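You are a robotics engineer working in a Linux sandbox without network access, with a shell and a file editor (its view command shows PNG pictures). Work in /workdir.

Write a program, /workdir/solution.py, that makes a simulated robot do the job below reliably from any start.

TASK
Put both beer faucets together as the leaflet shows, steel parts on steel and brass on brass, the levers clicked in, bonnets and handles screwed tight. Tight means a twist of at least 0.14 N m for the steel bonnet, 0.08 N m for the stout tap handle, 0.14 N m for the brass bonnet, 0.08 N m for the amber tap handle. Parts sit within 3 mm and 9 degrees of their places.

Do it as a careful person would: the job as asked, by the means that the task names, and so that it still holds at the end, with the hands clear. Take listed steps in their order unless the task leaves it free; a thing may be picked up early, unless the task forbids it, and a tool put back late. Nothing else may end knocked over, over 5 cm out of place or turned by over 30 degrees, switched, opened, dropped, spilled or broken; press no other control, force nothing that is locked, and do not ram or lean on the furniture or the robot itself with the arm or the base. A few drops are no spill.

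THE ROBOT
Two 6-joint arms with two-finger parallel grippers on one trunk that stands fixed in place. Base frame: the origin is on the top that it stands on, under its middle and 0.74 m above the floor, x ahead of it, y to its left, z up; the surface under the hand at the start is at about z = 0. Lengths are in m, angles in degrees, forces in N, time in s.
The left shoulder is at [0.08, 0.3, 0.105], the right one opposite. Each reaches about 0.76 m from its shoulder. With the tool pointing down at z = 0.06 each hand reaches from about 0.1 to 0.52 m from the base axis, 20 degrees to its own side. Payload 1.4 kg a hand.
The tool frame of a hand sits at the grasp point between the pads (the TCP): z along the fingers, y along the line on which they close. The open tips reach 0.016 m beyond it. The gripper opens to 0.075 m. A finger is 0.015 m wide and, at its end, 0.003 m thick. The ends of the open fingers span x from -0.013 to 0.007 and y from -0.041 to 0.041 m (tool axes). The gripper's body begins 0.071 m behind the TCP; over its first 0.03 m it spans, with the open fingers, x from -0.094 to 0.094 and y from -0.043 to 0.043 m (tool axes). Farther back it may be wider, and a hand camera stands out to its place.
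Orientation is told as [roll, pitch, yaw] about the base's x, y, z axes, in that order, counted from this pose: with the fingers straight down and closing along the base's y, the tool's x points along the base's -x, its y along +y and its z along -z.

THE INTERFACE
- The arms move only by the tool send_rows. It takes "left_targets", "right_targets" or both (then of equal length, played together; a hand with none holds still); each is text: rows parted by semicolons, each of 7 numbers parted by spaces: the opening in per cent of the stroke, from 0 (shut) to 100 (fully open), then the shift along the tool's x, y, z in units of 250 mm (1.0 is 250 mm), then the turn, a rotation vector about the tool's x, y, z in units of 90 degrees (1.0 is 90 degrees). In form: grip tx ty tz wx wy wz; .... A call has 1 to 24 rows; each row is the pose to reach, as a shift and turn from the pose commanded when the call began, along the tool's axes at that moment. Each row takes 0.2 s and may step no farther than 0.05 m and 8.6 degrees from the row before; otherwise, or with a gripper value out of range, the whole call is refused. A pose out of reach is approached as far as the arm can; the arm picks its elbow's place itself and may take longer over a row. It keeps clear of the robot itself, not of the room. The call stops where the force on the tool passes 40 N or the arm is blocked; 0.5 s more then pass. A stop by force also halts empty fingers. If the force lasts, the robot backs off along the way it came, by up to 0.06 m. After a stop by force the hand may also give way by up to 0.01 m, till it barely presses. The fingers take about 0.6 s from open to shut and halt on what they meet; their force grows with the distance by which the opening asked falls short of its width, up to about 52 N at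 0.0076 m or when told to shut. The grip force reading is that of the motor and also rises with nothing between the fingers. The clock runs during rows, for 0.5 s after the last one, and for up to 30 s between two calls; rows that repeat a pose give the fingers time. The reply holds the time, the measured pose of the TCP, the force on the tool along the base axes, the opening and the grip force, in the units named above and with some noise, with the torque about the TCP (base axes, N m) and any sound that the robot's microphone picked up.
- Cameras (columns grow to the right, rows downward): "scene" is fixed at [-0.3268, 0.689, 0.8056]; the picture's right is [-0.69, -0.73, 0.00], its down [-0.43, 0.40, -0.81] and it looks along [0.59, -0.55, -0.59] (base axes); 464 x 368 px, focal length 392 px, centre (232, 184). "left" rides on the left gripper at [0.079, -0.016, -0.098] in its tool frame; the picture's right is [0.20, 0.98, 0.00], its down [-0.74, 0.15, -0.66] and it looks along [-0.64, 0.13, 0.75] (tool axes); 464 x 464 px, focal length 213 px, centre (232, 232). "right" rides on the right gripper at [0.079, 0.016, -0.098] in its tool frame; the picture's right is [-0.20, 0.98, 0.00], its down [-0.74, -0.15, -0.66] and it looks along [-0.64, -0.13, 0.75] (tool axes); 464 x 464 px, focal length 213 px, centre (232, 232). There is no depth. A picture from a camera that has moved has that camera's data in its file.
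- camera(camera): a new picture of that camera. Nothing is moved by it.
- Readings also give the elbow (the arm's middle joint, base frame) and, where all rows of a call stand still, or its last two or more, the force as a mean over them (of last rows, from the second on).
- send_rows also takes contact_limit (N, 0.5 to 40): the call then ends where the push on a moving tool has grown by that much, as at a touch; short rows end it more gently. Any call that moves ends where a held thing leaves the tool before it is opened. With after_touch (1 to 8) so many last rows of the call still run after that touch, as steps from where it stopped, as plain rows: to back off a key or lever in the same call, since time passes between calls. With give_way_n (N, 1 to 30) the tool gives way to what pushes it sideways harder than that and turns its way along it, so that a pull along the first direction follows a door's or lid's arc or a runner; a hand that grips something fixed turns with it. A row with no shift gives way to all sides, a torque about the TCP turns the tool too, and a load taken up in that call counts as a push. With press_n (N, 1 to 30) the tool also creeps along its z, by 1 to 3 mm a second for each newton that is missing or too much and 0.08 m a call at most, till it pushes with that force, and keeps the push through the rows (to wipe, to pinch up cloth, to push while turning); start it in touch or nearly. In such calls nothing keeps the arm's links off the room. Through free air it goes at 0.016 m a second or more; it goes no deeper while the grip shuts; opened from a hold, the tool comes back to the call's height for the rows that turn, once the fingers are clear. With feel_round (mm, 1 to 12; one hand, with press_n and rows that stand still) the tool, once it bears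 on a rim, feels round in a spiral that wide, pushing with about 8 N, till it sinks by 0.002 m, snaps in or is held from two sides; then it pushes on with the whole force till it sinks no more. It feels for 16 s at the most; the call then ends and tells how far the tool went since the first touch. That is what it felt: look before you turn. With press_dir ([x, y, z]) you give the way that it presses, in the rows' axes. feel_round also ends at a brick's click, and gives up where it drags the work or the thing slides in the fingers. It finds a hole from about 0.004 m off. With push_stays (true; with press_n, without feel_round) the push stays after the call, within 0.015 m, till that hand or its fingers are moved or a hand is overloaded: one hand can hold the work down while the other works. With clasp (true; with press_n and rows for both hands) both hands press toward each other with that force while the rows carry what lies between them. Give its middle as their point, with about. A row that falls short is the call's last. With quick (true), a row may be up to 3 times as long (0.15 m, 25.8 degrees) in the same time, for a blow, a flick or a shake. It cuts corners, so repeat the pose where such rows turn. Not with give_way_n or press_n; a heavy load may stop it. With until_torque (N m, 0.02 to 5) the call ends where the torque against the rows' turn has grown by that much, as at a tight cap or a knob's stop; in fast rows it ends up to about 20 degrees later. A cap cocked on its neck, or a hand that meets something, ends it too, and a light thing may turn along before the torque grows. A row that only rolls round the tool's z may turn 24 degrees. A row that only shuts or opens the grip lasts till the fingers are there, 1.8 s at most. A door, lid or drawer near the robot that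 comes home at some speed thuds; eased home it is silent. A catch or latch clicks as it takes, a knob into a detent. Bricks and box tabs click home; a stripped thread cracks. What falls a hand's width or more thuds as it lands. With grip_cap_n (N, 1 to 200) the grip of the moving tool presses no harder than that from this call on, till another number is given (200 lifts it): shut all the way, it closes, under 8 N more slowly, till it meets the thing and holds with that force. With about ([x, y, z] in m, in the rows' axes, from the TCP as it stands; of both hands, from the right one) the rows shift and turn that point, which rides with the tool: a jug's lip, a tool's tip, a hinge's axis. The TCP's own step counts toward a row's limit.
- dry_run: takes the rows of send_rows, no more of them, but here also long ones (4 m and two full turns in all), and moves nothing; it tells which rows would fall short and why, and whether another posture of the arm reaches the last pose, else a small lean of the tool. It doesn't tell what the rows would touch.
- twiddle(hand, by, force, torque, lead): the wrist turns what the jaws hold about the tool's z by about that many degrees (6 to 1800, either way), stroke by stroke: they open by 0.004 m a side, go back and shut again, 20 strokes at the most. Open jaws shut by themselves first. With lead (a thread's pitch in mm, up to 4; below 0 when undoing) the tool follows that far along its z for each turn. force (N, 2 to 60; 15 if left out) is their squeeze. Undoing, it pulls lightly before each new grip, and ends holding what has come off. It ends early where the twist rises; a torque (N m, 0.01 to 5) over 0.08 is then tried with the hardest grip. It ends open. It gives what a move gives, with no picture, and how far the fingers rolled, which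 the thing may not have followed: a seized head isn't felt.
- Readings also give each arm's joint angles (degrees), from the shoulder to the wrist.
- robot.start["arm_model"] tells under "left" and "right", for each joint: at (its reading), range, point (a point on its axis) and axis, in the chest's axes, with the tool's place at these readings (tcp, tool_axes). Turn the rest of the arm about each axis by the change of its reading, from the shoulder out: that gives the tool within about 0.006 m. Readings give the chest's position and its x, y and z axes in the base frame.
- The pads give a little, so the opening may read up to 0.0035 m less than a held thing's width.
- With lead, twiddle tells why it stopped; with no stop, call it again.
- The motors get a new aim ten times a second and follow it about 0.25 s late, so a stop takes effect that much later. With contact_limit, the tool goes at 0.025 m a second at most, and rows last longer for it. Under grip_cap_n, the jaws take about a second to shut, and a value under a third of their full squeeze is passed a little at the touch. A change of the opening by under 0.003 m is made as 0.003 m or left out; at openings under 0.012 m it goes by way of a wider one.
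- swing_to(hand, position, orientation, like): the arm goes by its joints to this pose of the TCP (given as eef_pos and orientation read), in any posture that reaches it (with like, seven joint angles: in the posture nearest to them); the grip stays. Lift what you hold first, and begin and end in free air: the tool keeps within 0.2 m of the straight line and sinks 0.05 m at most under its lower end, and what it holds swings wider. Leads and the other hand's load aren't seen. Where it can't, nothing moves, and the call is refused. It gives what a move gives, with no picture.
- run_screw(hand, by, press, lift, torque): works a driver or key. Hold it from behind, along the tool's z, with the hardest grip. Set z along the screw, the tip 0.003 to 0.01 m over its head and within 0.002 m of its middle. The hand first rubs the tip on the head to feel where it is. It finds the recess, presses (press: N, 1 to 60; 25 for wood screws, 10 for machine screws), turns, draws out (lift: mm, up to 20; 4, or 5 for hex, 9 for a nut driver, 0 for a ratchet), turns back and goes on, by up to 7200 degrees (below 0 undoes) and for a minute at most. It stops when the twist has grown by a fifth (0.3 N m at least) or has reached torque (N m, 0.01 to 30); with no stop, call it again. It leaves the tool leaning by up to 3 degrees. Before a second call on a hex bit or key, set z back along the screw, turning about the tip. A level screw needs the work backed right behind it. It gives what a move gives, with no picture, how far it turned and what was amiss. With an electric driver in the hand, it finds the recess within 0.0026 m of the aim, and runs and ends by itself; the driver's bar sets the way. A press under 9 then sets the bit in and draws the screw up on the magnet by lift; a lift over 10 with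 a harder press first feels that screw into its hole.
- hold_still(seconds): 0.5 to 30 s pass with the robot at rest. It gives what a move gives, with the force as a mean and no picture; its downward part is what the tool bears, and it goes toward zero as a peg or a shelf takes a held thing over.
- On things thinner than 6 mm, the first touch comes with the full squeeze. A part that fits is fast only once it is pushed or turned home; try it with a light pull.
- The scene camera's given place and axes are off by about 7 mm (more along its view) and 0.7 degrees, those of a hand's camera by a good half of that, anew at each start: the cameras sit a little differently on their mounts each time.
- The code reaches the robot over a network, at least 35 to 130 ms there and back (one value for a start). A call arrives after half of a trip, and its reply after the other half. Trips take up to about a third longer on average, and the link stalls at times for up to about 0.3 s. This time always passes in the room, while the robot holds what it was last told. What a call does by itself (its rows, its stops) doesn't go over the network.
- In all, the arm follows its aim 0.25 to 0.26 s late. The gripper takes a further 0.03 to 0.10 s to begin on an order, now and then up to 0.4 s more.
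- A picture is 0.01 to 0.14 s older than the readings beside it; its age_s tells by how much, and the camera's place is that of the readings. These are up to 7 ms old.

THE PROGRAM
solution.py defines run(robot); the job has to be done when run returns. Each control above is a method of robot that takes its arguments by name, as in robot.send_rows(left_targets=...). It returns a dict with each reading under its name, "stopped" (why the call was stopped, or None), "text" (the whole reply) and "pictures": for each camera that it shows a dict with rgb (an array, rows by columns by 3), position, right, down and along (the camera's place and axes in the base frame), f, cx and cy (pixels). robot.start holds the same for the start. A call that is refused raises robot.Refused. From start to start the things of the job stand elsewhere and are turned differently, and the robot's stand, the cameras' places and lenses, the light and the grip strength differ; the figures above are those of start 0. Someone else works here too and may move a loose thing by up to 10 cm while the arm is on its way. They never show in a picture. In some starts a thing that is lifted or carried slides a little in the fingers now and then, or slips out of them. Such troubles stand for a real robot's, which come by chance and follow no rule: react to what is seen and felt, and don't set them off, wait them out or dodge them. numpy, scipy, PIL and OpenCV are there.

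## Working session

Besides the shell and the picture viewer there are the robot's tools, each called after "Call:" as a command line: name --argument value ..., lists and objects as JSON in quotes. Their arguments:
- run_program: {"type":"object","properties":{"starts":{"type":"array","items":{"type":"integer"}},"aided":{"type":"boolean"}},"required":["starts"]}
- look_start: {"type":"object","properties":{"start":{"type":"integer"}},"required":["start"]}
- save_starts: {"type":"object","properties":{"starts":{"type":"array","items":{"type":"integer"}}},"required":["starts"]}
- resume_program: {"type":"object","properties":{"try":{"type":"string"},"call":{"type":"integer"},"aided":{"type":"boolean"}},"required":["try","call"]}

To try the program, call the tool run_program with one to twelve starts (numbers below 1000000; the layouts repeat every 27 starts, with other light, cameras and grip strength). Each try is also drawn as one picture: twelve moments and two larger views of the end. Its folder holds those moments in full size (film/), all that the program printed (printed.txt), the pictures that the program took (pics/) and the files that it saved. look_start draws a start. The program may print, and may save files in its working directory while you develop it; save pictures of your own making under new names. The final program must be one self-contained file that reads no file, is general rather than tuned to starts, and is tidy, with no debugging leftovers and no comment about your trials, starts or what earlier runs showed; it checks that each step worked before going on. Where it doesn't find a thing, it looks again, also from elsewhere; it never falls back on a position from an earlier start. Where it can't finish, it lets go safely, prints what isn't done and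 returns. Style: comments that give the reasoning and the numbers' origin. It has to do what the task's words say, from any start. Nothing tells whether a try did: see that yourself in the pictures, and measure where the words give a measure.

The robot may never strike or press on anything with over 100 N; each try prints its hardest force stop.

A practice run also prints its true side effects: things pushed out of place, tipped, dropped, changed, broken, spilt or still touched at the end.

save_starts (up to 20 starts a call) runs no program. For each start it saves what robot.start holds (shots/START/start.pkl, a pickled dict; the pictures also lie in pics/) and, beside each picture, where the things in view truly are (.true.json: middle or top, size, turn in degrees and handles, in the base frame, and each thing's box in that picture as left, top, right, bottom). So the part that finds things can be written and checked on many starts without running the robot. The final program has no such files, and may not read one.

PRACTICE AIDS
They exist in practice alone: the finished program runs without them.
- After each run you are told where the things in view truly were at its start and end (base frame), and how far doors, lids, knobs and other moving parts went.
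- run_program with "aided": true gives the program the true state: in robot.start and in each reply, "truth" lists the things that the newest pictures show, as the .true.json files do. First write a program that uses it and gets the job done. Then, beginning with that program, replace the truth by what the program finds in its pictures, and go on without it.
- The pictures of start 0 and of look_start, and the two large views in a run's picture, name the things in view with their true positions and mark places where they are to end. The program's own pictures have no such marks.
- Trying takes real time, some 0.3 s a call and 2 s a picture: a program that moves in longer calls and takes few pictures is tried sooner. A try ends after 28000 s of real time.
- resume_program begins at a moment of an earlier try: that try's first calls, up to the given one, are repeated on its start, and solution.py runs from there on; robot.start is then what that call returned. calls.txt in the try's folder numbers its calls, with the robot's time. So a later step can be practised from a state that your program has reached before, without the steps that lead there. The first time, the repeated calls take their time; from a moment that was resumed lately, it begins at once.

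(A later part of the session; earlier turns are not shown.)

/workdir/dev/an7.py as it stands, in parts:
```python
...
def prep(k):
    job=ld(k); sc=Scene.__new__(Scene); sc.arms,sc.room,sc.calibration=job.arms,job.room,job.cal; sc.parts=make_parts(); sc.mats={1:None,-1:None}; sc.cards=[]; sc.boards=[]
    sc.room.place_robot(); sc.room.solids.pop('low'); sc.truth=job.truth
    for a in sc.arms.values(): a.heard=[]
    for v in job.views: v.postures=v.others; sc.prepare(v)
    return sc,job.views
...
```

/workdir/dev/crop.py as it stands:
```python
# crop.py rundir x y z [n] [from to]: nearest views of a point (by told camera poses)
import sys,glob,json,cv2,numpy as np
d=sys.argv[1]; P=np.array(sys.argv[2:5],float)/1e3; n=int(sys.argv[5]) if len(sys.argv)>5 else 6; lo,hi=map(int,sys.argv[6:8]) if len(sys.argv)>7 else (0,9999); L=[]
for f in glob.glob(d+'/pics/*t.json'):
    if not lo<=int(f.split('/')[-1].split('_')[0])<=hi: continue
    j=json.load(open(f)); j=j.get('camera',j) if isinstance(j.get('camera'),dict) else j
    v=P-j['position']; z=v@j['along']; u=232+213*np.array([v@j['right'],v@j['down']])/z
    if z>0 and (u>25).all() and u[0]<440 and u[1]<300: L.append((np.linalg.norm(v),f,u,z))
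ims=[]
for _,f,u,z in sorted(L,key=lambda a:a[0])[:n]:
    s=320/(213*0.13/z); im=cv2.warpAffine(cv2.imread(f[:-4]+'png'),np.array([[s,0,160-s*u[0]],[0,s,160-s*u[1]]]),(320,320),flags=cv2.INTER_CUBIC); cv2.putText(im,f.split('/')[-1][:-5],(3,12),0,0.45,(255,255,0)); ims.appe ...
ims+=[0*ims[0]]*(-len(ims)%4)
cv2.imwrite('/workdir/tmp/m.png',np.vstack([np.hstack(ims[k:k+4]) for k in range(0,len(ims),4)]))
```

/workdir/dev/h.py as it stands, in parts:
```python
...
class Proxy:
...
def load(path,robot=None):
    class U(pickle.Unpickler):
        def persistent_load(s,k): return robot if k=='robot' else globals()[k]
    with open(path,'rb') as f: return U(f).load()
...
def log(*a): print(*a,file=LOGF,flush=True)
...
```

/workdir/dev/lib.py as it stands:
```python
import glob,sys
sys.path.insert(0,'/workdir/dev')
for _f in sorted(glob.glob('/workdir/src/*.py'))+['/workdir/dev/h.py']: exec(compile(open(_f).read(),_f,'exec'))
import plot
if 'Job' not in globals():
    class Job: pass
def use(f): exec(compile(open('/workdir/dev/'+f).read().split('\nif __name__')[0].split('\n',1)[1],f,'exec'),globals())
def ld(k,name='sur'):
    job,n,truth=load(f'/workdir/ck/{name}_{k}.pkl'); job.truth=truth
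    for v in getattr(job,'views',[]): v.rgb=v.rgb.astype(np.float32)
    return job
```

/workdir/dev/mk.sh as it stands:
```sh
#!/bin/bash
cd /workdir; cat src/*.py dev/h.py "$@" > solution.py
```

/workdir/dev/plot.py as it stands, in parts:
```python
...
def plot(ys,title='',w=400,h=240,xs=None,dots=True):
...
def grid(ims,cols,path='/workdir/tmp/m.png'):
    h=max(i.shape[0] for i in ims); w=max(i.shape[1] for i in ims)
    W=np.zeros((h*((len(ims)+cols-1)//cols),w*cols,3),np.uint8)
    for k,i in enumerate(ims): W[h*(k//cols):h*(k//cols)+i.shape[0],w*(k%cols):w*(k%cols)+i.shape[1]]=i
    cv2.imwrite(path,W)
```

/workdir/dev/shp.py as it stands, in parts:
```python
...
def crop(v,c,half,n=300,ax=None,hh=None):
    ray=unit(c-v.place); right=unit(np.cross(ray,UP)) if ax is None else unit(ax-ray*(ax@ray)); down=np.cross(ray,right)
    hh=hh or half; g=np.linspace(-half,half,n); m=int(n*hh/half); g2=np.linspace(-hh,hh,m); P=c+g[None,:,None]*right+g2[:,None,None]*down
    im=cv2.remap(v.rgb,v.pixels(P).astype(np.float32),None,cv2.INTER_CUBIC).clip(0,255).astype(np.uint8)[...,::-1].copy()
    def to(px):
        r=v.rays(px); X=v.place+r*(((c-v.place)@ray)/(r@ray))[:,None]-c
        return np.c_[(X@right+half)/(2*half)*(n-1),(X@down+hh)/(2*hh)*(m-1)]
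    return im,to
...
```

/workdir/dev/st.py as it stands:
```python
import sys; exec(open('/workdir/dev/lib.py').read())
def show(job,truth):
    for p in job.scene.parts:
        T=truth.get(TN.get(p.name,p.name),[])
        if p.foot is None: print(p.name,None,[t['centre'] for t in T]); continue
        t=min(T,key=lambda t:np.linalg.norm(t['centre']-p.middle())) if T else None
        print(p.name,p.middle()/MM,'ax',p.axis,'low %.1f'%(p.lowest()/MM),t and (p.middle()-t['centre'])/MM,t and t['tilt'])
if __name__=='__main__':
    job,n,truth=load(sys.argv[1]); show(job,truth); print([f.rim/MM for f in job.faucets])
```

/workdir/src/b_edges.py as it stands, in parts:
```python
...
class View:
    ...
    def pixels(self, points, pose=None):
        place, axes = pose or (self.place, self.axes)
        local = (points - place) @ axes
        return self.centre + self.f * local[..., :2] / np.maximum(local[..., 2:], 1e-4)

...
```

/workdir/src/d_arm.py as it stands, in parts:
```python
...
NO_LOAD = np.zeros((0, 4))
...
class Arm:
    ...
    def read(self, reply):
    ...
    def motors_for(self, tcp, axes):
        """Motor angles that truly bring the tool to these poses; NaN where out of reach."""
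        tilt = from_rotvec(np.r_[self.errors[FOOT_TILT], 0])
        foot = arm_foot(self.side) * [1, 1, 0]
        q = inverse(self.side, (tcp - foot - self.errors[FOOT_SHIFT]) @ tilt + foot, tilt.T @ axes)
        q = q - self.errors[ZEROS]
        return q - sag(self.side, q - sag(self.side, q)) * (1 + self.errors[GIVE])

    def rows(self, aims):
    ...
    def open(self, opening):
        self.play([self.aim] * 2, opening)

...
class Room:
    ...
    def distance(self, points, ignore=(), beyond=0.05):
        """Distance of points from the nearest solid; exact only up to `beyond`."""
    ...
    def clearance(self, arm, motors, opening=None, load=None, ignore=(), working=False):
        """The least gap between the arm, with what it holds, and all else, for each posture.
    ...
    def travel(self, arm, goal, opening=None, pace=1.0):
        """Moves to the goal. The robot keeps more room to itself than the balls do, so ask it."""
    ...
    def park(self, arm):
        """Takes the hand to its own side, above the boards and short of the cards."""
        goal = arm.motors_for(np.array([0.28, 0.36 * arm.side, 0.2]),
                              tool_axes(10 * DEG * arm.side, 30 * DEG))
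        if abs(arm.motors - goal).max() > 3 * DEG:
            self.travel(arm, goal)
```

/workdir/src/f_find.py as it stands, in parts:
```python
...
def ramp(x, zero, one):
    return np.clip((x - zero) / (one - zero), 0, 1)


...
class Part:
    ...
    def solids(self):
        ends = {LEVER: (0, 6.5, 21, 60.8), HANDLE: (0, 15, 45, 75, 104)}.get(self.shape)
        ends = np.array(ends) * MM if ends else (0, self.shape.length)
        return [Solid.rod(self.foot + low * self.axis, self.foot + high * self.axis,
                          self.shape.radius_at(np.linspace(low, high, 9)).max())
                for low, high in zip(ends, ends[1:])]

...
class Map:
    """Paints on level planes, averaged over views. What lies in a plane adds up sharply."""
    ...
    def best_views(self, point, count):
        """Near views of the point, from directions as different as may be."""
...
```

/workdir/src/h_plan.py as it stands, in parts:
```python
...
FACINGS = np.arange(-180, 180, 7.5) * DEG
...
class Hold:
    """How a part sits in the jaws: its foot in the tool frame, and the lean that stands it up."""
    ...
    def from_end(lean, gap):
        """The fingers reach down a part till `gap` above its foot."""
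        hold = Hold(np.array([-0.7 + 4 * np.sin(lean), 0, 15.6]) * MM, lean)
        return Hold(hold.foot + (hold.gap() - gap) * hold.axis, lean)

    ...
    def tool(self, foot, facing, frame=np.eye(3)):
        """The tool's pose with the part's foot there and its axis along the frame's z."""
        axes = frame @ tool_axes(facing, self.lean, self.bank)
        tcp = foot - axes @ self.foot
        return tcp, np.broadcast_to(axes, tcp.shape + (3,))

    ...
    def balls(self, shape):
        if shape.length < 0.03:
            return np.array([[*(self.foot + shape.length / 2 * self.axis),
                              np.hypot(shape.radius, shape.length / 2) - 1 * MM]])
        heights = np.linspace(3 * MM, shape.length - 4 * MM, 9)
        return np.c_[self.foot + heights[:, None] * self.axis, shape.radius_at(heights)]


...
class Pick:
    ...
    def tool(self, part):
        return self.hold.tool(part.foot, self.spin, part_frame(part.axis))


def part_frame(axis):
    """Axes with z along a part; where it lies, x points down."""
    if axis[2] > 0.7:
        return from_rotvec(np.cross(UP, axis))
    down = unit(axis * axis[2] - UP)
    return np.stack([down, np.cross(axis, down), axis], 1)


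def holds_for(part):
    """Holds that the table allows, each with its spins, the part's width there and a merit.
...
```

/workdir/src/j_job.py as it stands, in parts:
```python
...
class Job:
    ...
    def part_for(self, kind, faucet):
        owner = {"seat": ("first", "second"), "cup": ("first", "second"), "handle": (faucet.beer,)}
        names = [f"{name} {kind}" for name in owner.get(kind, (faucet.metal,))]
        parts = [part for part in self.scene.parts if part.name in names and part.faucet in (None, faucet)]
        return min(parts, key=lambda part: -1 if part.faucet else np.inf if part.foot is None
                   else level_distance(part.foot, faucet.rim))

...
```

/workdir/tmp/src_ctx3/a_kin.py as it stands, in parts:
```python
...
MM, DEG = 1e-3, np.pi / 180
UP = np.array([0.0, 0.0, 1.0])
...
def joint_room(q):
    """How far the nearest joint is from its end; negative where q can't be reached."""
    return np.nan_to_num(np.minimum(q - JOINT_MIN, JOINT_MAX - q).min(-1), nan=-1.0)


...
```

View /workdir/tmp/m.png

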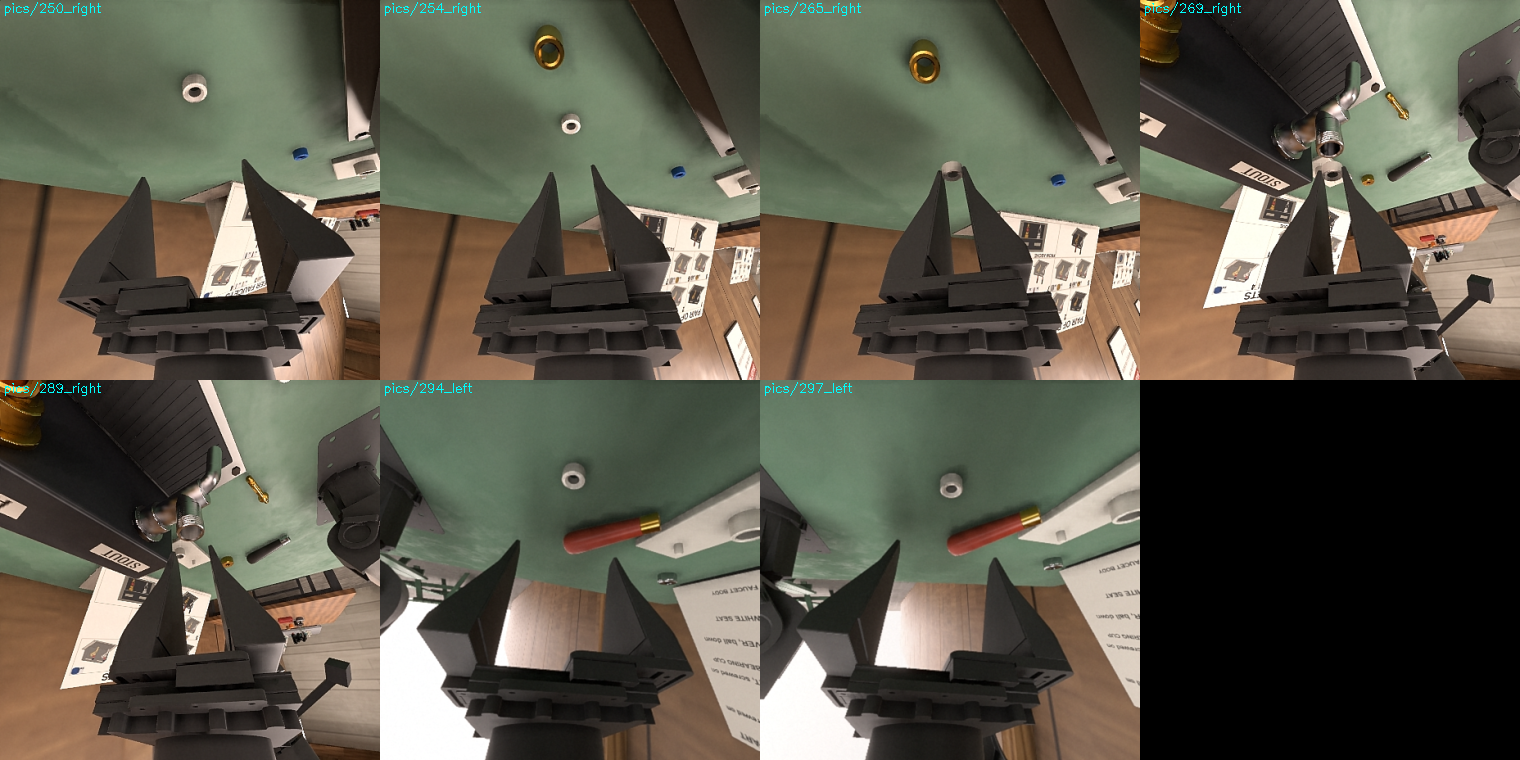

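```bash
cd /workdir; cat dev/an11.py; ls ck; cat dev/plot.py; python3 dev/st.py runs/056_start3/ck5.pkl | grep -v "seat\|lever"; python3 dev/crop.py runs/056_start3 108 -219 6 4
```

```text
exec(open('/workdir/dev/lib.py').read())
for k in sys.argv[1:]:
    sc,_,truth=load(f'/workdir/ck/sc_{k}.pkl'); pl=Planner(sc); p,A=stand_frame(sc.calibration.stand)
    F=[Faucet(m,b,p+A@(NECK_RIM*[1,s,1])) for m,b,s in(('steel','stout',1),('brass','amber',-1))]; P={p.name:p for p in sc.parts}; print('==',k,sc.calibration.stand)
    for kind in('seat','lever','cup','bonnet','collar','handle'):
        for i,f in enumerate(F):
            part=P[(('first','second')[i] if kind in('seat','cup') else f.beer if kind=='handle' else f.metal)+' '+kind]
            if part.foot is None: continue
            t0=time.time(); L=pl.picks(part,sc.arms.values(),f); s='%-13s %s '%(part.name,(part.middle()/MM).round()[:2]); d=lambda p:'%s lean %.0f op %.0f merit %.2f'%(p.arm.name,p.hold.lean/DEG,p.opening/MM,p.merit)
            if L:
                if L[0].merit<0.5: print(s,d(L[0]))
            else:
                L=pl.picks(part,sc.arms.values()); r=next(pl.resting_places(part,L[0],f),None) if L else None
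                print(s,'STAGE',d(L[0]) if L else 'NO PICK',None if r is None else (r[0]/MM).round(),'%.1fs'%(time.time()-t0))
            sc.put(part,f.at(FITTINGS[part.shape].home)); part.faucet=f
            if kind in('bonnet','handle') and len(sys.argv)<5:
                for a in sc.arms.values():
                    H=[Hold.from_end(l*DEG,4*MM) for l in(15,22,30,38,45)] if kind=='bonnet' else [Hold.from_side(l*DEG,70*MM,9*MM) for l in(35,45,55,65,75,90)]
                    print('   sweep',part.name,a.name,[int(-np.diff(pl.sweep(a,h,f,FITTINGS[part.shape].home,0.04,[part.name]))[0]/DEG) for h in H])
bonnet4_1.pkl
collar_1.pkl
down_0.pkl
handle_0.pkl
nocollar_0.pkl
sc_0.pkl
sc_1.pkl
sc_10.pkl
sc_11.pkl
sc_12.pkl
sc_13.pkl
sc_2.pkl
sc_3.pkl
sc_5.pkl
sc_6.pkl
sc_8.pkl
sc_9.pkl
sur_0.pkl
sur_1.pkl
sur_10.pkl
sur_11.pkl
sur_12.pkl
sur_13.pkl
sur_2.pkl
sur_3.pkl
sur_5.pkl
sur_6.pkl
sur_8.pkl
sur_9.pkl
import cv2,numpy as np
COL=[(0,0,220),(0,150,0),(220,0,0),(0,160,220),(200,0,200),(160,160,0),(0,0,0)]
def plot(ys,title='',w=400,h=240,xs=None,dots=True):
    im=np.full((h,w,3),255,np.uint8); ys=[np.asarray(y,float) for y in ys]
    xs=[np.arange(len(y)) for y in ys] if xs is None else [np.asarray(x,float) for x in xs]
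    lo,hi=min(np.nanmin(y) for y in ys),max(np.nanmax(y) for y in ys); hi+=1e-9; a,b=min(x.min() for x in xs),max(x.max() for x in xs)+1e-9
    if lo<0<hi: yy=int(h-15-(0-lo)/(hi-lo)*(h-35)); cv2.line(im,(0,yy),(w,yy),(200,200,200))
    for k,(x,y) in enumerate(zip(xs,ys)):
        p=np.c_[35+(x-a)/(b-a)*(w-45),h-15-(y-lo)/(hi-lo)*(h-35)]; p=p[np.isfinite(p).all(1)].astype(np.int32)
        if dots!='only': cv2.polylines(im,[p],False,COL[k%7],1,cv2.LINE_AA)
        if dots:
            for q in p: cv2.circle(im,tuple(map(int,q)),2,COL[k%7],-1)
    for t,p in[(title,(60,12)),('%.3g'%hi,(0,25)),('%.3g'%lo,(0,h-15)),('%.3g'%a,(35,h-2)),('%.3g'%b,(w-45,h-2))]: cv2.putText(im,t,p,0,0.4,(0,0,0))
    return im
def grid(ims,cols,path='/workdir/tmp/m.png'):
    h=max(i.shape[0] for i in ims); w=max(i.shape[1] for i in ims)
    W=np.zeros((h*((len(ims)+cols-1)//cols),w*cols,3),np.uint8)
    for k,i in enumerate(ims): W[h*(k//cols):h*(k//cols)+i.shape[0],w*(k%cols):w*(k%cols)+i.shape[1]]=i
    cv2.imwrite(path,W)
amber handle [ 238.81 -388.19   11.03] ax [-0.91 -0.42  0.04] low -1.2 [-4.19 -1.19  0.03] 88
stout handle [330.13 132.43   9.3 ] ax [ 0.97 -0.23  0.08] low -2.4 [-2.87 -0.57 -2.7 ] 87
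brass bonnet [240.97 305.49   9.61] ax [0. 0. 1.] low 1.1 [-2.03 -1.51  0.61] 0
brass collar [ 181.63 -218.12    7.49] ax [-0.  0.  1.] low 0.5 [-3.37 -1.12  0.49] 0
first cup [ 103.52 -219.85    6.42] ax [ 0. -0.  1.] low 0.9 [-4.48 -0.85  0.42] 0
second cup [232.53   9.48 128.9 ] ax [0. 0. 1.] low 123.4 [-2.47 -0.52 -0.1 ] 2
steel bonnet [ 484.16 -117.66    8.18] ax [-0.  0.  1.] low -0.3 [-2.84 -1.66 -0.82] 0
steel collar [285.68 226.77   8.09] ax [ 0. -0.  1.] low 1.1 [-2.32 -0.23  1.09] 0
[array([232.53,   9.48, 130.9 ]), array([ 232.14, -110.52,  130.9 ])]
```

View /workdir/tmp/m.png

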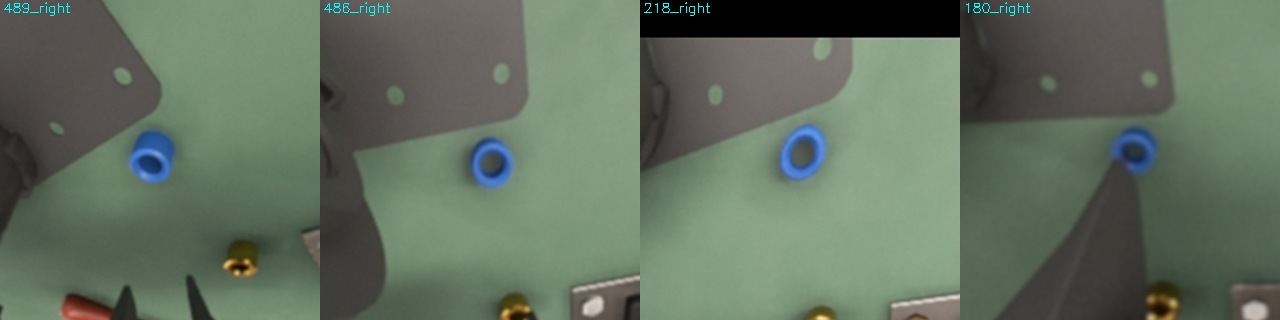

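```bash
cd /workdir; cat > dev/why.py <<'EOT'
import sys; exec(open('/workdir/dev/lib.py').read())
def why(job,part,holds=None,op=10*MM,top=12):
    room=job.room if hasattr(job,'room') else job; out=[]
    for arm in room.arms.values():
        for hold,spins,width,merit in holds or holds_for(part):
            tcps,axes=hold.tool(part.foot,spins,part_frame(part.axis)); q=arm.motors_for(tcps,axes); jr=joint_room(q)
            for k in np.flatnonzero(jr>0.7*DEG):
                g=room.clearance(arm,q[k],width+op,NO_LOAD,[part.name],True)[0]; out.append((g,arm,hold,spins[k],q[k],jr[k],width+op))
    for arm in room.arms.values():
        L=sorted([o for o in out if o[1] is arm],key=lambda o:-min(o[0],o[5]/DEG*MM))[:top]; print(arm.name,len([o for o in out if o[1] is arm]))
        for g,arm,hold,spin,q,jr,w in L:
            P,R=room.balls(arm,q,w,NO_LOAD); best=min([((s.distance(P[4:])-R[4:]).min(),n,4+(s.distance(P[4:])-R[4:]).argmin()) for n,S in room.solids.items() if n!=part.name for s in S]+[((P[4:,2]-R[4:]+5*MM*(R[4:]<5*MM)).min(),'floor',4+(P[4:,2]-R[4:]).argmin())])
            print('  gap %.1f lean %.0f bank %.0f spin %.0f room %.0f'%(g/MM,hold.lean/DEG,hold.bank/DEG,spin/DEG,jr/DEG),(q/DEG).round().astype(int),'%s %.1f ball %d'%(best[1],best[0]/MM,best[2]))
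if __name__=='__main__':
    job,n,truth=load(sys.argv[1]); sc=getattr(job,'scene',job); why(sc.room,next(p for p in sc.parts if p.name==sys.argv[2]),top=int(sys.argv[3]))
EOT
python3 dev/why.py runs/056_start3/ck5.pkl "first cup" 8; python3 dev/why.py ck/sc_9.pkl "second cup" 4;  python3 dev/why.py ck/sc_11.pkl "amber handle" 5
```

```text
left 79
  gap -3.8 lean 36 bank 0 spin -120 room 56 [ 80  38  79  32  68 -31] robot -3.8 ball 56
  gap -6.4 lean 36 bank 0 spin -112 room 60 [ 81  37  82  28  72 -23] robot -6.4 ball 33
  gap -10.3 lean 36 bank 0 spin -105 room 63 [ 82  35  85  25  77 -15] robot -10.3 ball 33
  gap -11.7 lean 36 bank 0 spin -128 room 50 [ 79  41  75  38  64 -39] stand -11.7 ball 68
  gap -13.7 lean 36 bank 0 spin -98 room 65 [83 34 87 23 82 -8] robot -13.7 ball 33
  gap -15.4 lean 29 bank 0 spin -120 room 44 [ 82  43  68  44  73 -31] robot -15.4 ball 56
  gap -16.4 lean 36 bank 0 spin -90 room 66 [84 34 87 22 87 -1] robot -16.4 ball 33
  gap -17.2 lean -22 bank 0 spin 150 room 5 [  96   45   70   55  110 -113] robot -6.3 ball 59
right 226
  gap 5.0 lean -22 bank 0 spin -7 room 26 [ 24  -9 146  62  78  28] robot 5.0 ball 12
  gap 4.6 lean -22 bank 0 spin 0 room 25 [ 28  -7 144  63  79  25] stand 4.6 ball 10
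  gap 4.4 lean -22 bank 0 spin -15 room 26 [ 19 -11 147  62  76  31] robot 4.4 ball 12
  gap 4.1 lean -12 bank 0 spin 0 room 27 [ 33 -19 148  61  82  31] robot 4.1 ball 11
  gap 3.9 lean -12 bank 0 spin 7 room 27 [ 36 -18 147  61  83  27] robot 3.9 ball 34
  gap 0.2 lean -12 bank 0 spin 15 room 27 [ 39 -16 146  61  84  23] robot 0.2 ball 68
  gap 0.0 lean -12 bank 0 spin -7 room 26 [ 29 -21 149  61  82  35] robot 0.0 ball 57
  gap -1.2 lean 0 bank 0 spin 15 room 24 [ 46 -31 151  60  89  30] robot -1.2 ball 57
left 6
  gap -8.9 lean 36 bank 0 spin -52 room 28 [ 73  66  30  47 102  18] stand -8.9 ball 68
  gap -23.9 lean 36 bank 0 spin -90 room 23 [ 68  68  25  50  78 -17] stand -23.9 ball 69
  gap -24.4 lean 36 bank 0 spin -68 room 35 [71 62 37 42 92  4] stand -24.4 ball 68
  gap -25.0 lean 36 bank 0 spin -60 room 33 [72 63 35 43 97 11] stand -25.0 ball 68
right 222
  gap -0.5 lean 22 bank 0 spin 90 room 26 [ -2  -6 134  53  69 -92] amber handle -0.5 ball 41
  gap -0.8 lean 22 bank 0 spin 82 room 34 [ -2  -8 136  51  69 -84] amber handle -0.8 ball 18
  gap -1.0 lean 12 bank 0 spin 75 room 39 [  6  -7 135  49  80 -68] amber handle -1.0 ball 18
  gap -1.2 lean 29 bank 0 spin 90 room 20 [ -7  -4 134  55  62 -98] amber handle -1.2 ball 41
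left 51
  gap -15.2 lean 115 bank 0 spin 16 room 24 [ 51  49  58  64 121  36] stand -15.2 ball 69
  gap -16.3 lean 90 bank 0 spin -8 room 4 [38 66 26 84 85 28] stand -16.3 ball 68
  gap -16.3 lean 90 bank 0 spin -8 room 9 [38 61 36 79 85 29] stand -16.3 ball 68
  gap -16.3 lean 90 bank 0 spin -8 room 12 [39 58 42 76 85 29] stand -16.3 ball 68
  gap -16.6 lean 115 bank 0 spin 8 room 34 [ 49  42  70  54 115  35] stand -16.6 ball 69
right 84
  gap 5.8 lean 72 bank 0 spin 16 room 8 [26 58 47 80 65 29] stand 5.8 ball 68
  gap 7.0 lean 72 bank 0 spin 16 room 5 [26 61 41 83 65 29] floor 7.0 ball 14
  gap 5.0 lean 72 bank 0 spin 16 room 11 [27 56 52 77 65 30] stand 5.0 ball 68
  gap 6.8 lean 72 bank 0 spin 16 room 1 [25 65 34 87 65 28] floor 6.8 ball 14
  gap -0.5 lean 81 bank 0 spin 8 room 7 [28 60 40 81 76 35] stand -0.5 ball 68
```

```bash
cd /workdir; cat > dev/x0.py <<'EOT'
def run(robot):
    r=Proxy(robot); job,r.n,r.truth=load('/workdir/runs/056_start3/ck5.pkl',r); room=job.room; part=job.part_for('cup',job.faucets[1])
    for side in(-1,1):
        arm=job.arms[side]; room.park(job.arms[-side]); C=[]
        for lean in(-28,-22,-12,0,12,22,30,38):
            for bank in(-20,-10,0,10,20):
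                h=Hold.from_end(lean*DEG,4*MM); h=Hold(h.foot,h.lean,bank*DEG); t,a=h.tool(part.foot,FACINGS); q=arm.motors_for(t,a); g=room.clearance(arm,q,26*MM,NO_LOAD,[part.name],True)
                C+=[(g[k],lean,bank,FACINGS[k],t[k],a[k]) for k in np.flatnonzero(g>-6*MM)]
        C.sort(key=lambda c:-c[0]); log(arm.name,len(C))
        if not C: continue
        c=C[0]
        for up in (0.06,0.09,0.12,0.15):
            try: room.travel(arm,arm.motors_for(c[4]+up*UP+[0.05,0,0],c[5]),26*MM); break
            except Trouble as e: log(e)
        for g,lean,bank,f,t,a in C[:200:3]:
            q=arm.motors_for(np.array([t+[0.04,0,0.04],t+[0.015,0,0.015],t]),np.array([a]*3))
            if not np.isfinite(q).all(): continue
            txt=r.dry_run(**arm.rows(q))['text']; log('%.1f l%d b%d f%.0f'%(g/MM,lean,bank,f/DEG),(q[-1]/DEG).round().astype(int),txt[:200].replace('\n',' '))
EOT
dev/mk.sh dev/x0.py
```

```text
(no output)
```

Call:
resume_program --try "056_start3" --call 435 --aided true

```text
start 3: the program ran to its end; ended at 710 s after 123 calls; force stops 0; side effects: none; picture: runs/057_start3/film.png
truly, at the start (base frame, m): steel collar middle [0.288, 0.227, 0.007], turned 121.0 degrees; lever seat middle [0.409, -0.131, 0.005], turned -28.0 degrees; steel bonnet middle [0.487, -0.116, 0.009], turned 22.0 degrees; stout tap handle middle [0.333, 0.133, 0.012], turned -100.0 degrees; brass lever middle [0.189, 0.128, 0.007], turned 130.0 degrees; brass bonnet middle [0.243, 0.307, 0.009], turned -167.0 degrees; amber tap handle middle [0.243, -0.387, 0.011], turned 114.0 degrees; drying board middle [0.329, -0.348, 0.014], turned -87.0 degrees; drying board middle [0.36, 0.205, 0.014], turned -90.0 degrees; faucet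 parts card middle [0.573, -0.321, 0.142], turned -110.0 degrees; leaflet middle [0.575, 0.303, 0.133], turned -85.0 degrees
truly, at the end (base frame, m): bearing cup middle [0.235, 0.01, 0.129], turned -16.0 degrees; bearing cup middle [0.108, -0.219, 0.006], turned -172.0 degrees; brass collar middle [0.185, -0.217, 0.007], turned 27.0 degrees; steel lever middle [0.235, 0.01, 0.136], turned -145.0 degrees; steel bonnet middle [0.487, -0.116, 0.009], turned 22.0 degrees; stout tap handle middle [0.333, 0.133, 0.012], turned -100.0 degrees; brass lever middle [0.235, -0.11, 0.136], turned 169.0 degrees; amber tap handle middle [0.243, -0.387, 0.011], turned 114.0 degrees; drying board middle [0.329, -0.348, 0.014], turned -87.0 degrees; faucet parts card middle [0.573, -0.321, 0.142], turned -110.0 degrees
```

```bash
cd /workdir; head -4 runs/057_start3/log.txt | cut -c1-330;  grep -c . runs/057_start3/log.txt; sed 's/\] .*fall short: \(row [0-9]\)[^:]*:\?/] \1/; s/\] Dry.*/] ok/' runs/057_start3/log.txt | cut -c1-120 | head -70
```

```text
right 284
6.8 l-22 b-10 f-22 [ 23  -7 145  65  80  44] right hand would fall short: row 3 (row 3: the arm would meet the robot's body; short by 0.015 m and 0.0 degrees; no clear posture reaches the last pose from here)
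5.5 l30 b-20 f-38 [ 75  -7 141  76 109 111] right hand would fall short: row 2, 3 (row 2: the arm would meet the robot's body; short by 0.01 m and 0.0 degrees; no clear posture reaches the last pose from here)
5.5 l30 b20 f142 [  38  -10  143   74   64 -106] right hand would fall short: row 3 (row 3: the arm would meet the robot's body; short by 0.017 m and 0.0 degrees; no clear posture reaches the last pose from here)
116
right 284
6.8 l-22 b-10 f-22 [ 23  -7 145  65  80  44] row 3 the arm would meet the robot's body; short by 0.015 m and 0.0 degrees
5.5 l30 b-20 f-38 [ 75  -7 141  76 109 111] row 2 the arm would meet the robot's body; short by 0.01 m and 0.0 degrees; 
5.5 l30 b20 f142 [  38  -10  143   74   64 -106] row 3 the arm would meet the robot's body; short by 0.017 m and 0.0 deg
5.5 l22 b-20 f-45 [ 63 -11 142  74 103 106] row 2 the arm would meet the robot's body; short by 0.006 m and 0.0 degrees;
5.5 l22 b-20 f-22 [ 73 -13 143  72 109  94] row 2 the arm would meet the robot's body; short by 0.008 m and 0.0 degrees;
5.5 l38 b-20 f-22 [ 91  -6 142  77 116 113] row 2 the arm would meet the robot's body; short by 0.015 m and 0.0 degrees;
5.4 l12 b20 f105 [ 44 -19 146  65  68 -63] row 3 the arm would meet the robot's body; short by 0.017 m and 0.0 degrees; 
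5.4 l12 b-20 f-22 [ 61 -14 144  69 103  83] row 2 the arm would meet the robot's body; short by 0.003 m and 0.0 degrees;
5.4 l12 b20 f150 [ 62 -14 144  70  76 -89] row 2 the arm would meet the robot's body; short by 0.007 m and 0.0 degrees; 
5.4 l-22 b20 f112 [ 75   5 136  68  87 -43] row 2 the arm would meet the robot's body; short by 0.003 m and 0.0 degrees;
5.4 l-22 b20 f135 [ 88   2 139  68  92 -52] row 2 the arm would meet the robot's body; short by 0.019 m and 0.0 degrees;
5.4 l-28 b20 f98 [ 69  11 133  70  86 -36] row 3 the arm would meet the robot's body; short by 0.021 m and 0.0 degrees; 
5.4 l-28 b20 f120 [ 83   9 135  69  91 -43] row 2 the arm would meet the robot's body; short by 0.007 m and 0.0 degrees;
5.3 l-12 b20 f120 [ 72  -4 140  67  84 -52] row 2 the arm would meet the robot's body; short by 0.004 m and 0.0 degrees;
5.3 l-12 b20 f142 [ 84  -6 142  67  89 -62] row 2 the arm would meet the robot's body; short by 0.017 m and 0.0 degrees;
5.3 l-12 b-20 f-52 [ 21 -12 147  68  83  73] row 3 the arm would meet the robot's body; short by 0.019 m and 0.0 degrees
5.2 l12 b-20 f-60 [ 46 -15 144  73  95 104] row 3 the arm would meet the robot's body; short by 0.023 m and 0.0 degrees;
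5.2 l0 b20 f128 [ 66 -11 143  66  79 -65] row 2 the arm would meet the robot's body; short by 0.004 m and 0.0 degrees; n
5.2 l0 b20 f150 [ 76 -13 144  68  83 -76] row 2 the arm would meet the robot's body; short by 0.015 m and 0.0 degrees; n
5.1 l-12 b-20 f-30 [ 33  -7 143  67  87  63] row 3 the arm would meet the robot's body; short by 0.019 m and 0.0 degrees
5.1 l-22 b10 f135 [ 94  -5 143  65  96 -43] row 2 the arm would meet the robot's body; short by 0.025 m and 0.0 degrees;
5.1 l-28 b10 f120 [ 88   4 139  66  95 -34] row 2 the arm would meet the robot's body; short by 0.015 m and 0.0 degrees;
5.1 l-12 b10 f142 [ 90 -16 147  64  92 -55] row 2 the arm would meet the robot's body; short by 0.023 m and 0.0 degrees;
5.0 l-22 b0 f0 [ 28  -7 144  63  79  25] every row is in reach
4.8 l30 b20 f128 [ 31 -14 146  72  61 -98] row 3 the arm would meet the robot's body; short by 0.017 m and 0.0 degrees; 
4.7 l22 b-20 f-15 [ 76 -15 144  71 110  90] row 2 the arm would meet the robot's body; short by 0.008 m and 0.0 degrees;
4.6 l12 b-20 f-15 [ 65 -15 144  68 104  79] row 3 the arm would meet the robot's body; short by 0.023 m and 0.0 degrees;
4.3 l-28 b0 f-15 [ 16  -4 145  63  75  27] row 3 the arm would meet the robot's body; short by 0.007 m and 0.0 degrees; 
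4.2 l0 b10 f120 [ 69 -23 147  63  82 -53] row 2 the arm would meet the robot's body; short by 0.007 m and 0.0 degrees; n
4.0 l0 b-20 f-38 [ 41 -13 145  68  92  78] row 3 the arm would meet the robot's body; short by 0.022 m and 0.0 degrees; 
3.9 l12 b20 f165 [ 68 -14 144  71  79 -98] row 1 joint 6 at its end (1 is at the shoulder); short by 0.016 m and 100.0 d
3.7 l-28 b-20 f-38 [ 15   2 143  67  78  53] row 3 the arm would meet the robot's body; short by 0.016 m and 0.0 degrees
3.5 l-22 b-10 f-15 [ 27  -5 144  65  81  41] row 3 the arm would meet the robot's body; short by 0.012 m and 0.0 degrees
3.0 l-28 b10 f158 [111  -6 147  65 102 -47] row 1 the arm would meet the robot's body; short by 0.02 m and 120.0 degrees
2.7 l22 b20 f172 [  60  -10  142   75   75 -113] row 1 joint 6 at its end (1 is at the shoulder); short by 0.015 m and 9
2.5 l-12 b20 f158 [ 92  -9 144  67  91 -69] row 2 the arm would meet the robot's body; short by 0.022 m and 0.0 degrees;
2.4 l12 b-20 f-45 [ 52 -14 144  72  98  95] row 3 the arm would meet the robot's body; short by 0.025 m and 0.0 degrees;
2.1 l-28 b-10 f-38 [  9  -5 148  65  75  45] row 3 the arm would meet the robot's body; short by 0.018 m and 0.0 degrees
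2.0 l38 b-20 f-7 [ 98 -10 145  74 120 106] row 2 the arm would meet the robot's body; short by 0.015 m and 0.0 degrees; 
1.9 l0 b20 f165 [ 83 -14 145  69  86 -84] row 1 the arm would meet the robot's body; short by 0.017 m and 104.0 degrees;
1.8 l-22 b20 f158 [101  -3 143  67  97 -60] row 1 the arm would meet the robot's body; short by 0.02 m and 118.0 degrees
1.6 l-22 b-20 f-30 [ 24  -1 142  67  82  55] row 3 the arm would meet the robot's body; short by 0.017 m and 0.0 degrees
1.3 l-12 b-20 f-22 [ 36  -6 142  67  88  60] row 3 the arm would meet the robot's body; short by 0.017 m and 0.0 degrees
1.2 l-12 b10 f150 [ 93 -18 148  65  93 -58] row 2 the arm would meet the robot's body; short by 0.026 m and 0.0 degrees;
1.1 l30 b-20 f0 [ 93 -16 147  71 118  91] row 2 the arm would meet the robot's body; short by 0.01 m and 0.0 degrees; no
0.7 l22 b-20 f0 [ 83 -18 146  69 113  81] row 2 the arm would meet the robot's body; short by 0.006 m and 0.0 degrees; n
0.3 l-12 b0 f15 [ 39 -16 146  61  84  23] every row is in reach
0.1 l-28 b-10 f-15 [ 23   1 142  66  79  37] row 3 the arm would meet the robot's body; short by 0.009 m and 0.0 degrees
0.0 l-12 b20 f-180 [104 -15 148  68  96 -78] row 1 the arm would meet the robot's body; short by 0.019 m and 97.0 degree
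-0.1 l0 b-10 f30 [ 63 -23 147  61  97  32] row 3 the arm would meet the robot's body; short by 0.016 m and 0.0 degrees; 
-0.1 l0 b-10 f7 [ 54 -22 147  62  95  46] row 3 the arm would meet the robot's body; short by 0.012 m and 0.0 degrees; n
-0.2 l12 b20 f-180 [  75  -15  144   73   82 -106] row 1 joint 6 at its end (1 is at the shoulder); short by 0.016 m and
-0.4 l22 b20 f112 [ 35 -20 147  68  63 -79] row 3 the arm would meet the robot's body; short by 0.016 m and 0.0 degrees;
-0.4 l0 b20 f-180 [ 89 -17 147  70  89 -92] row 1 the arm would meet the robot's body; short by 0.017 m and 92.0 degrees
-0.6 l12 b20 f120 [ 50 -17 145  67  70 -72] row 3 the arm would meet the robot's body; short by 0.02 m and 0.0 degrees; 
-0.8 l-28 b10 f105 [ 79   6 136  67  92 -29] row 2 the arm would meet the robot's body; short by 0.006 m and 0.0 degrees
-0.8 l0 b-10 f-15 [ 46 -24 148  64  93  60] row 3 the arm would meet the robot's body; short by 0.019 m and 0.0 degrees;
-0.9 l-28 b20 f-180 [121  -5 149  66 103 -62] row 1 the arm would meet the robot's body; short by 0.021 m and 100.0 degr
-1.3 l-28 b10 f0 [ 18  -2 144  63  72  11] every row is in reach
-1.5 l-12 b-10 f38 [ 59 -10 142  62  93  22] row 3 the arm would meet the robot's body; short by 0.015 m and 0.0 degrees
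-1.7 l-22 b0 f-22 [ 15 -14 149  63  75  34] row 3 the arm would meet the robot's body; short by 0.015 m and 0.0 degrees;
-1.9 l22 b20 f142 [ 47 -13 144  72  68 -96] row 3 the arm would meet the robot's body; short by 0.02 m and 0.0 degrees; 
-2.0 l-12 b-20 f38 [ 68  -4 140  65  99  33] row 3 the arm would meet the robot's body; short by 0.015 m and 0.0 degrees
-2.2 l-22 b10 f-7 [ 15 -13 149  61  72  16] every row is in reach
-2.3 l22 b10 f150 [  48  -25  148   71   69 -104] row 2 the arm would meet the robot's body; short by 0.007 m and 0.0 de
-2.5 l30 b20 f150 [  42   -9  142   75   66 -110] row 3 the arm would meet the robot's body; short by 0.018 m and 0.0 de
-2.5 l22 b-20 f15 [ 89 -22 148  67 115  72] row 2 the arm would meet the robot's body; short by 0.006 m and 0.0 degrees;
left 156
5.5 l30 b-20 f-45 [83 32 91 20 95 46] row 3 the arm would meet the robot's body; short by 0.022 m and 0.0 degrees; no cl
```

```bash
cd /workdir
cat dev/an7.py; python3 - <<'EOT'
exec(open('/workdir/dev/lib.py').read())
j=ld(2); print(type(j),[k for k in vars(j)]); v=j.views[0]; print(vars(v).keys(),len(j.views))
EOT
```

```text
exec(open('/workdir/dev/lib.py').read())
TN={'amber handle':'amber tap handle','stout handle':'stout tap handle','first cup':'bearing cup','second cup':'bearing cup','first seat':'lever seat','second seat':'lever seat'}
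def prep(k):
    job=ld(k); sc=Scene.__new__(Scene); sc.arms,sc.room,sc.calibration=job.arms,job.room,job.cal; sc.parts=make_parts(); sc.mats={1:None,-1:None}; sc.cards=[]; sc.boards=[]
    sc.room.place_robot(); sc.room.solids.pop('low'); sc.truth=job.truth
    for a in sc.arms.values(): a.heard=[]
    for v in job.views: v.postures=v.others; sc.prepare(v)
    return sc,job.views
if __name__=='__main__':
    ims=[]
    for k in sys.argv[1:]:
        sc,views=prep(k); t0=time.time(); Q={}; fp=find_part
        def find_part(m,p,*a):
            global M; M=m; r=fp(m,p,*a); Q[p.name]=r[0]; return r
        sc.take_stock(views); find_part=fp; E=[]; m=M; parts=sc.parts; dump((sc,0,sc.truth),f'/workdir/ck/sc_{k}.pkl') if not setattr(sc.calibration,'sightings',[]) else 0
        for p in parts:
            T=sc.truth.get(TN.get(p.name,p.name),[])
            if p.foot is None or not T: E.append(None); continue
            t=min(T,key=lambda t:np.linalg.norm(p.middle()-t['centre'])); E.append((p.middle()-t['centre'],t))
        C=np.array([e[1]['centre'] for e in E if e]); D=np.array([e[0] for e in E if e]); rig=lambda x,c:x[:3]+np.cross(x[3:],c-[0.27,0,0])
        X=least_squares(lambda x:(rig(x,C)-D).ravel()/MM,np.zeros(6),loss='soft_l1').x; print('==',k,len(sc.cards),len(sc.boards),'%.0fs'%(time.time()-t0),'q',np.array(list(Q.values())))
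        for p,e in zip(parts,E):
            if e is None: print('  ',p.name,'MISSING',p.foot); continue
            d=(e[0]-rig(X,np.array(e[1]['centre'])))/MM; tl=np.arccos(p.axis[2])/DEG-e[1]['tilt']
            if np.abs(d).max()>2.2 or abs(tl)>3: print('  %-13s'%p.name,d.round(1),'tilt %.1f'%tl,(p.middle()/MM).round())
        P=m.level(0.009)[0]; im=np.clip(P[...,0:1]*[.5,.5,.5]+P[...,1:2]*.5-P[...,2:3]*.3+P[...,3:4]*[0,.8,1]+P[...,4:5]*[0,0,1]+P[...,5:6]*[1,0,0],0,255).astype(np.uint8)
        for S,col in[(sc.cards,(255,0,255)),(sc.boards,(0,255,0))]+[(p.solids(),(0,255,0)) for p in parts if p.foot is not None]:
            for s in S: cv2.drawContours(im,cv2.findContours(m.footprint([s],1.5*MM).astype(np.uint8),0,1)[0],-1,col,1)
        ims.append(im[::-1,::-1])
    plot.grid(ims,2,'/workdir/tmp/m%s.png'%sys.argv[1])
<class '__main__.Job'> ['robot', 'arms', 'room', 'cal', 'views', 'truth']
dict_keys(['rgb', 'f', 'centre', 'place', 'axes', 'blocked', 'side', 'motors', 'trail', 'opening', 'others', 'hidden']) 57
```

```bash
cd /workdir; cat > tmp/p.py <<'EOT'
exec(open('/workdir/dev/lib.py').read()); use('an7.py')
ims=[]
for k,name in((2,'steel lever'),(3,'steel lever'),(9,'steel lever'),(12,'steel lever')):
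    sc,views=prep(k); m=Map(views); P=np.array(sc.truth[name][0]['centre'])
    if k!=2: P=np.array([0.36,0.25,0.01]) if k==3 else np.array([0.2,0,0.01])
    for v in m.best_views(P,3):
        light=np.log(v.rgb.mean(-1)+25); g=lambda im,s:cv2.GaussianBlur(im,(0,0),s)
        d=g(abs(g(light,0.6)-g(light,1.8)),1.0); c=v.pixels(P); M=np.array([[2,0,130-2*c[0]],[0,2,130-2*c[1]]])
        ims+=[cv2.warpAffine(x,M,(260,260)).clip(0,255).astype(np.uint8) for x in(v.rgb[...,::-1].copy(),np.dstack([255*ramp(d,0.02,0.1)]*3))]
plot.grid(ims,6)
EOT
python3 tmp/p.py
```

```text
(no output)
```

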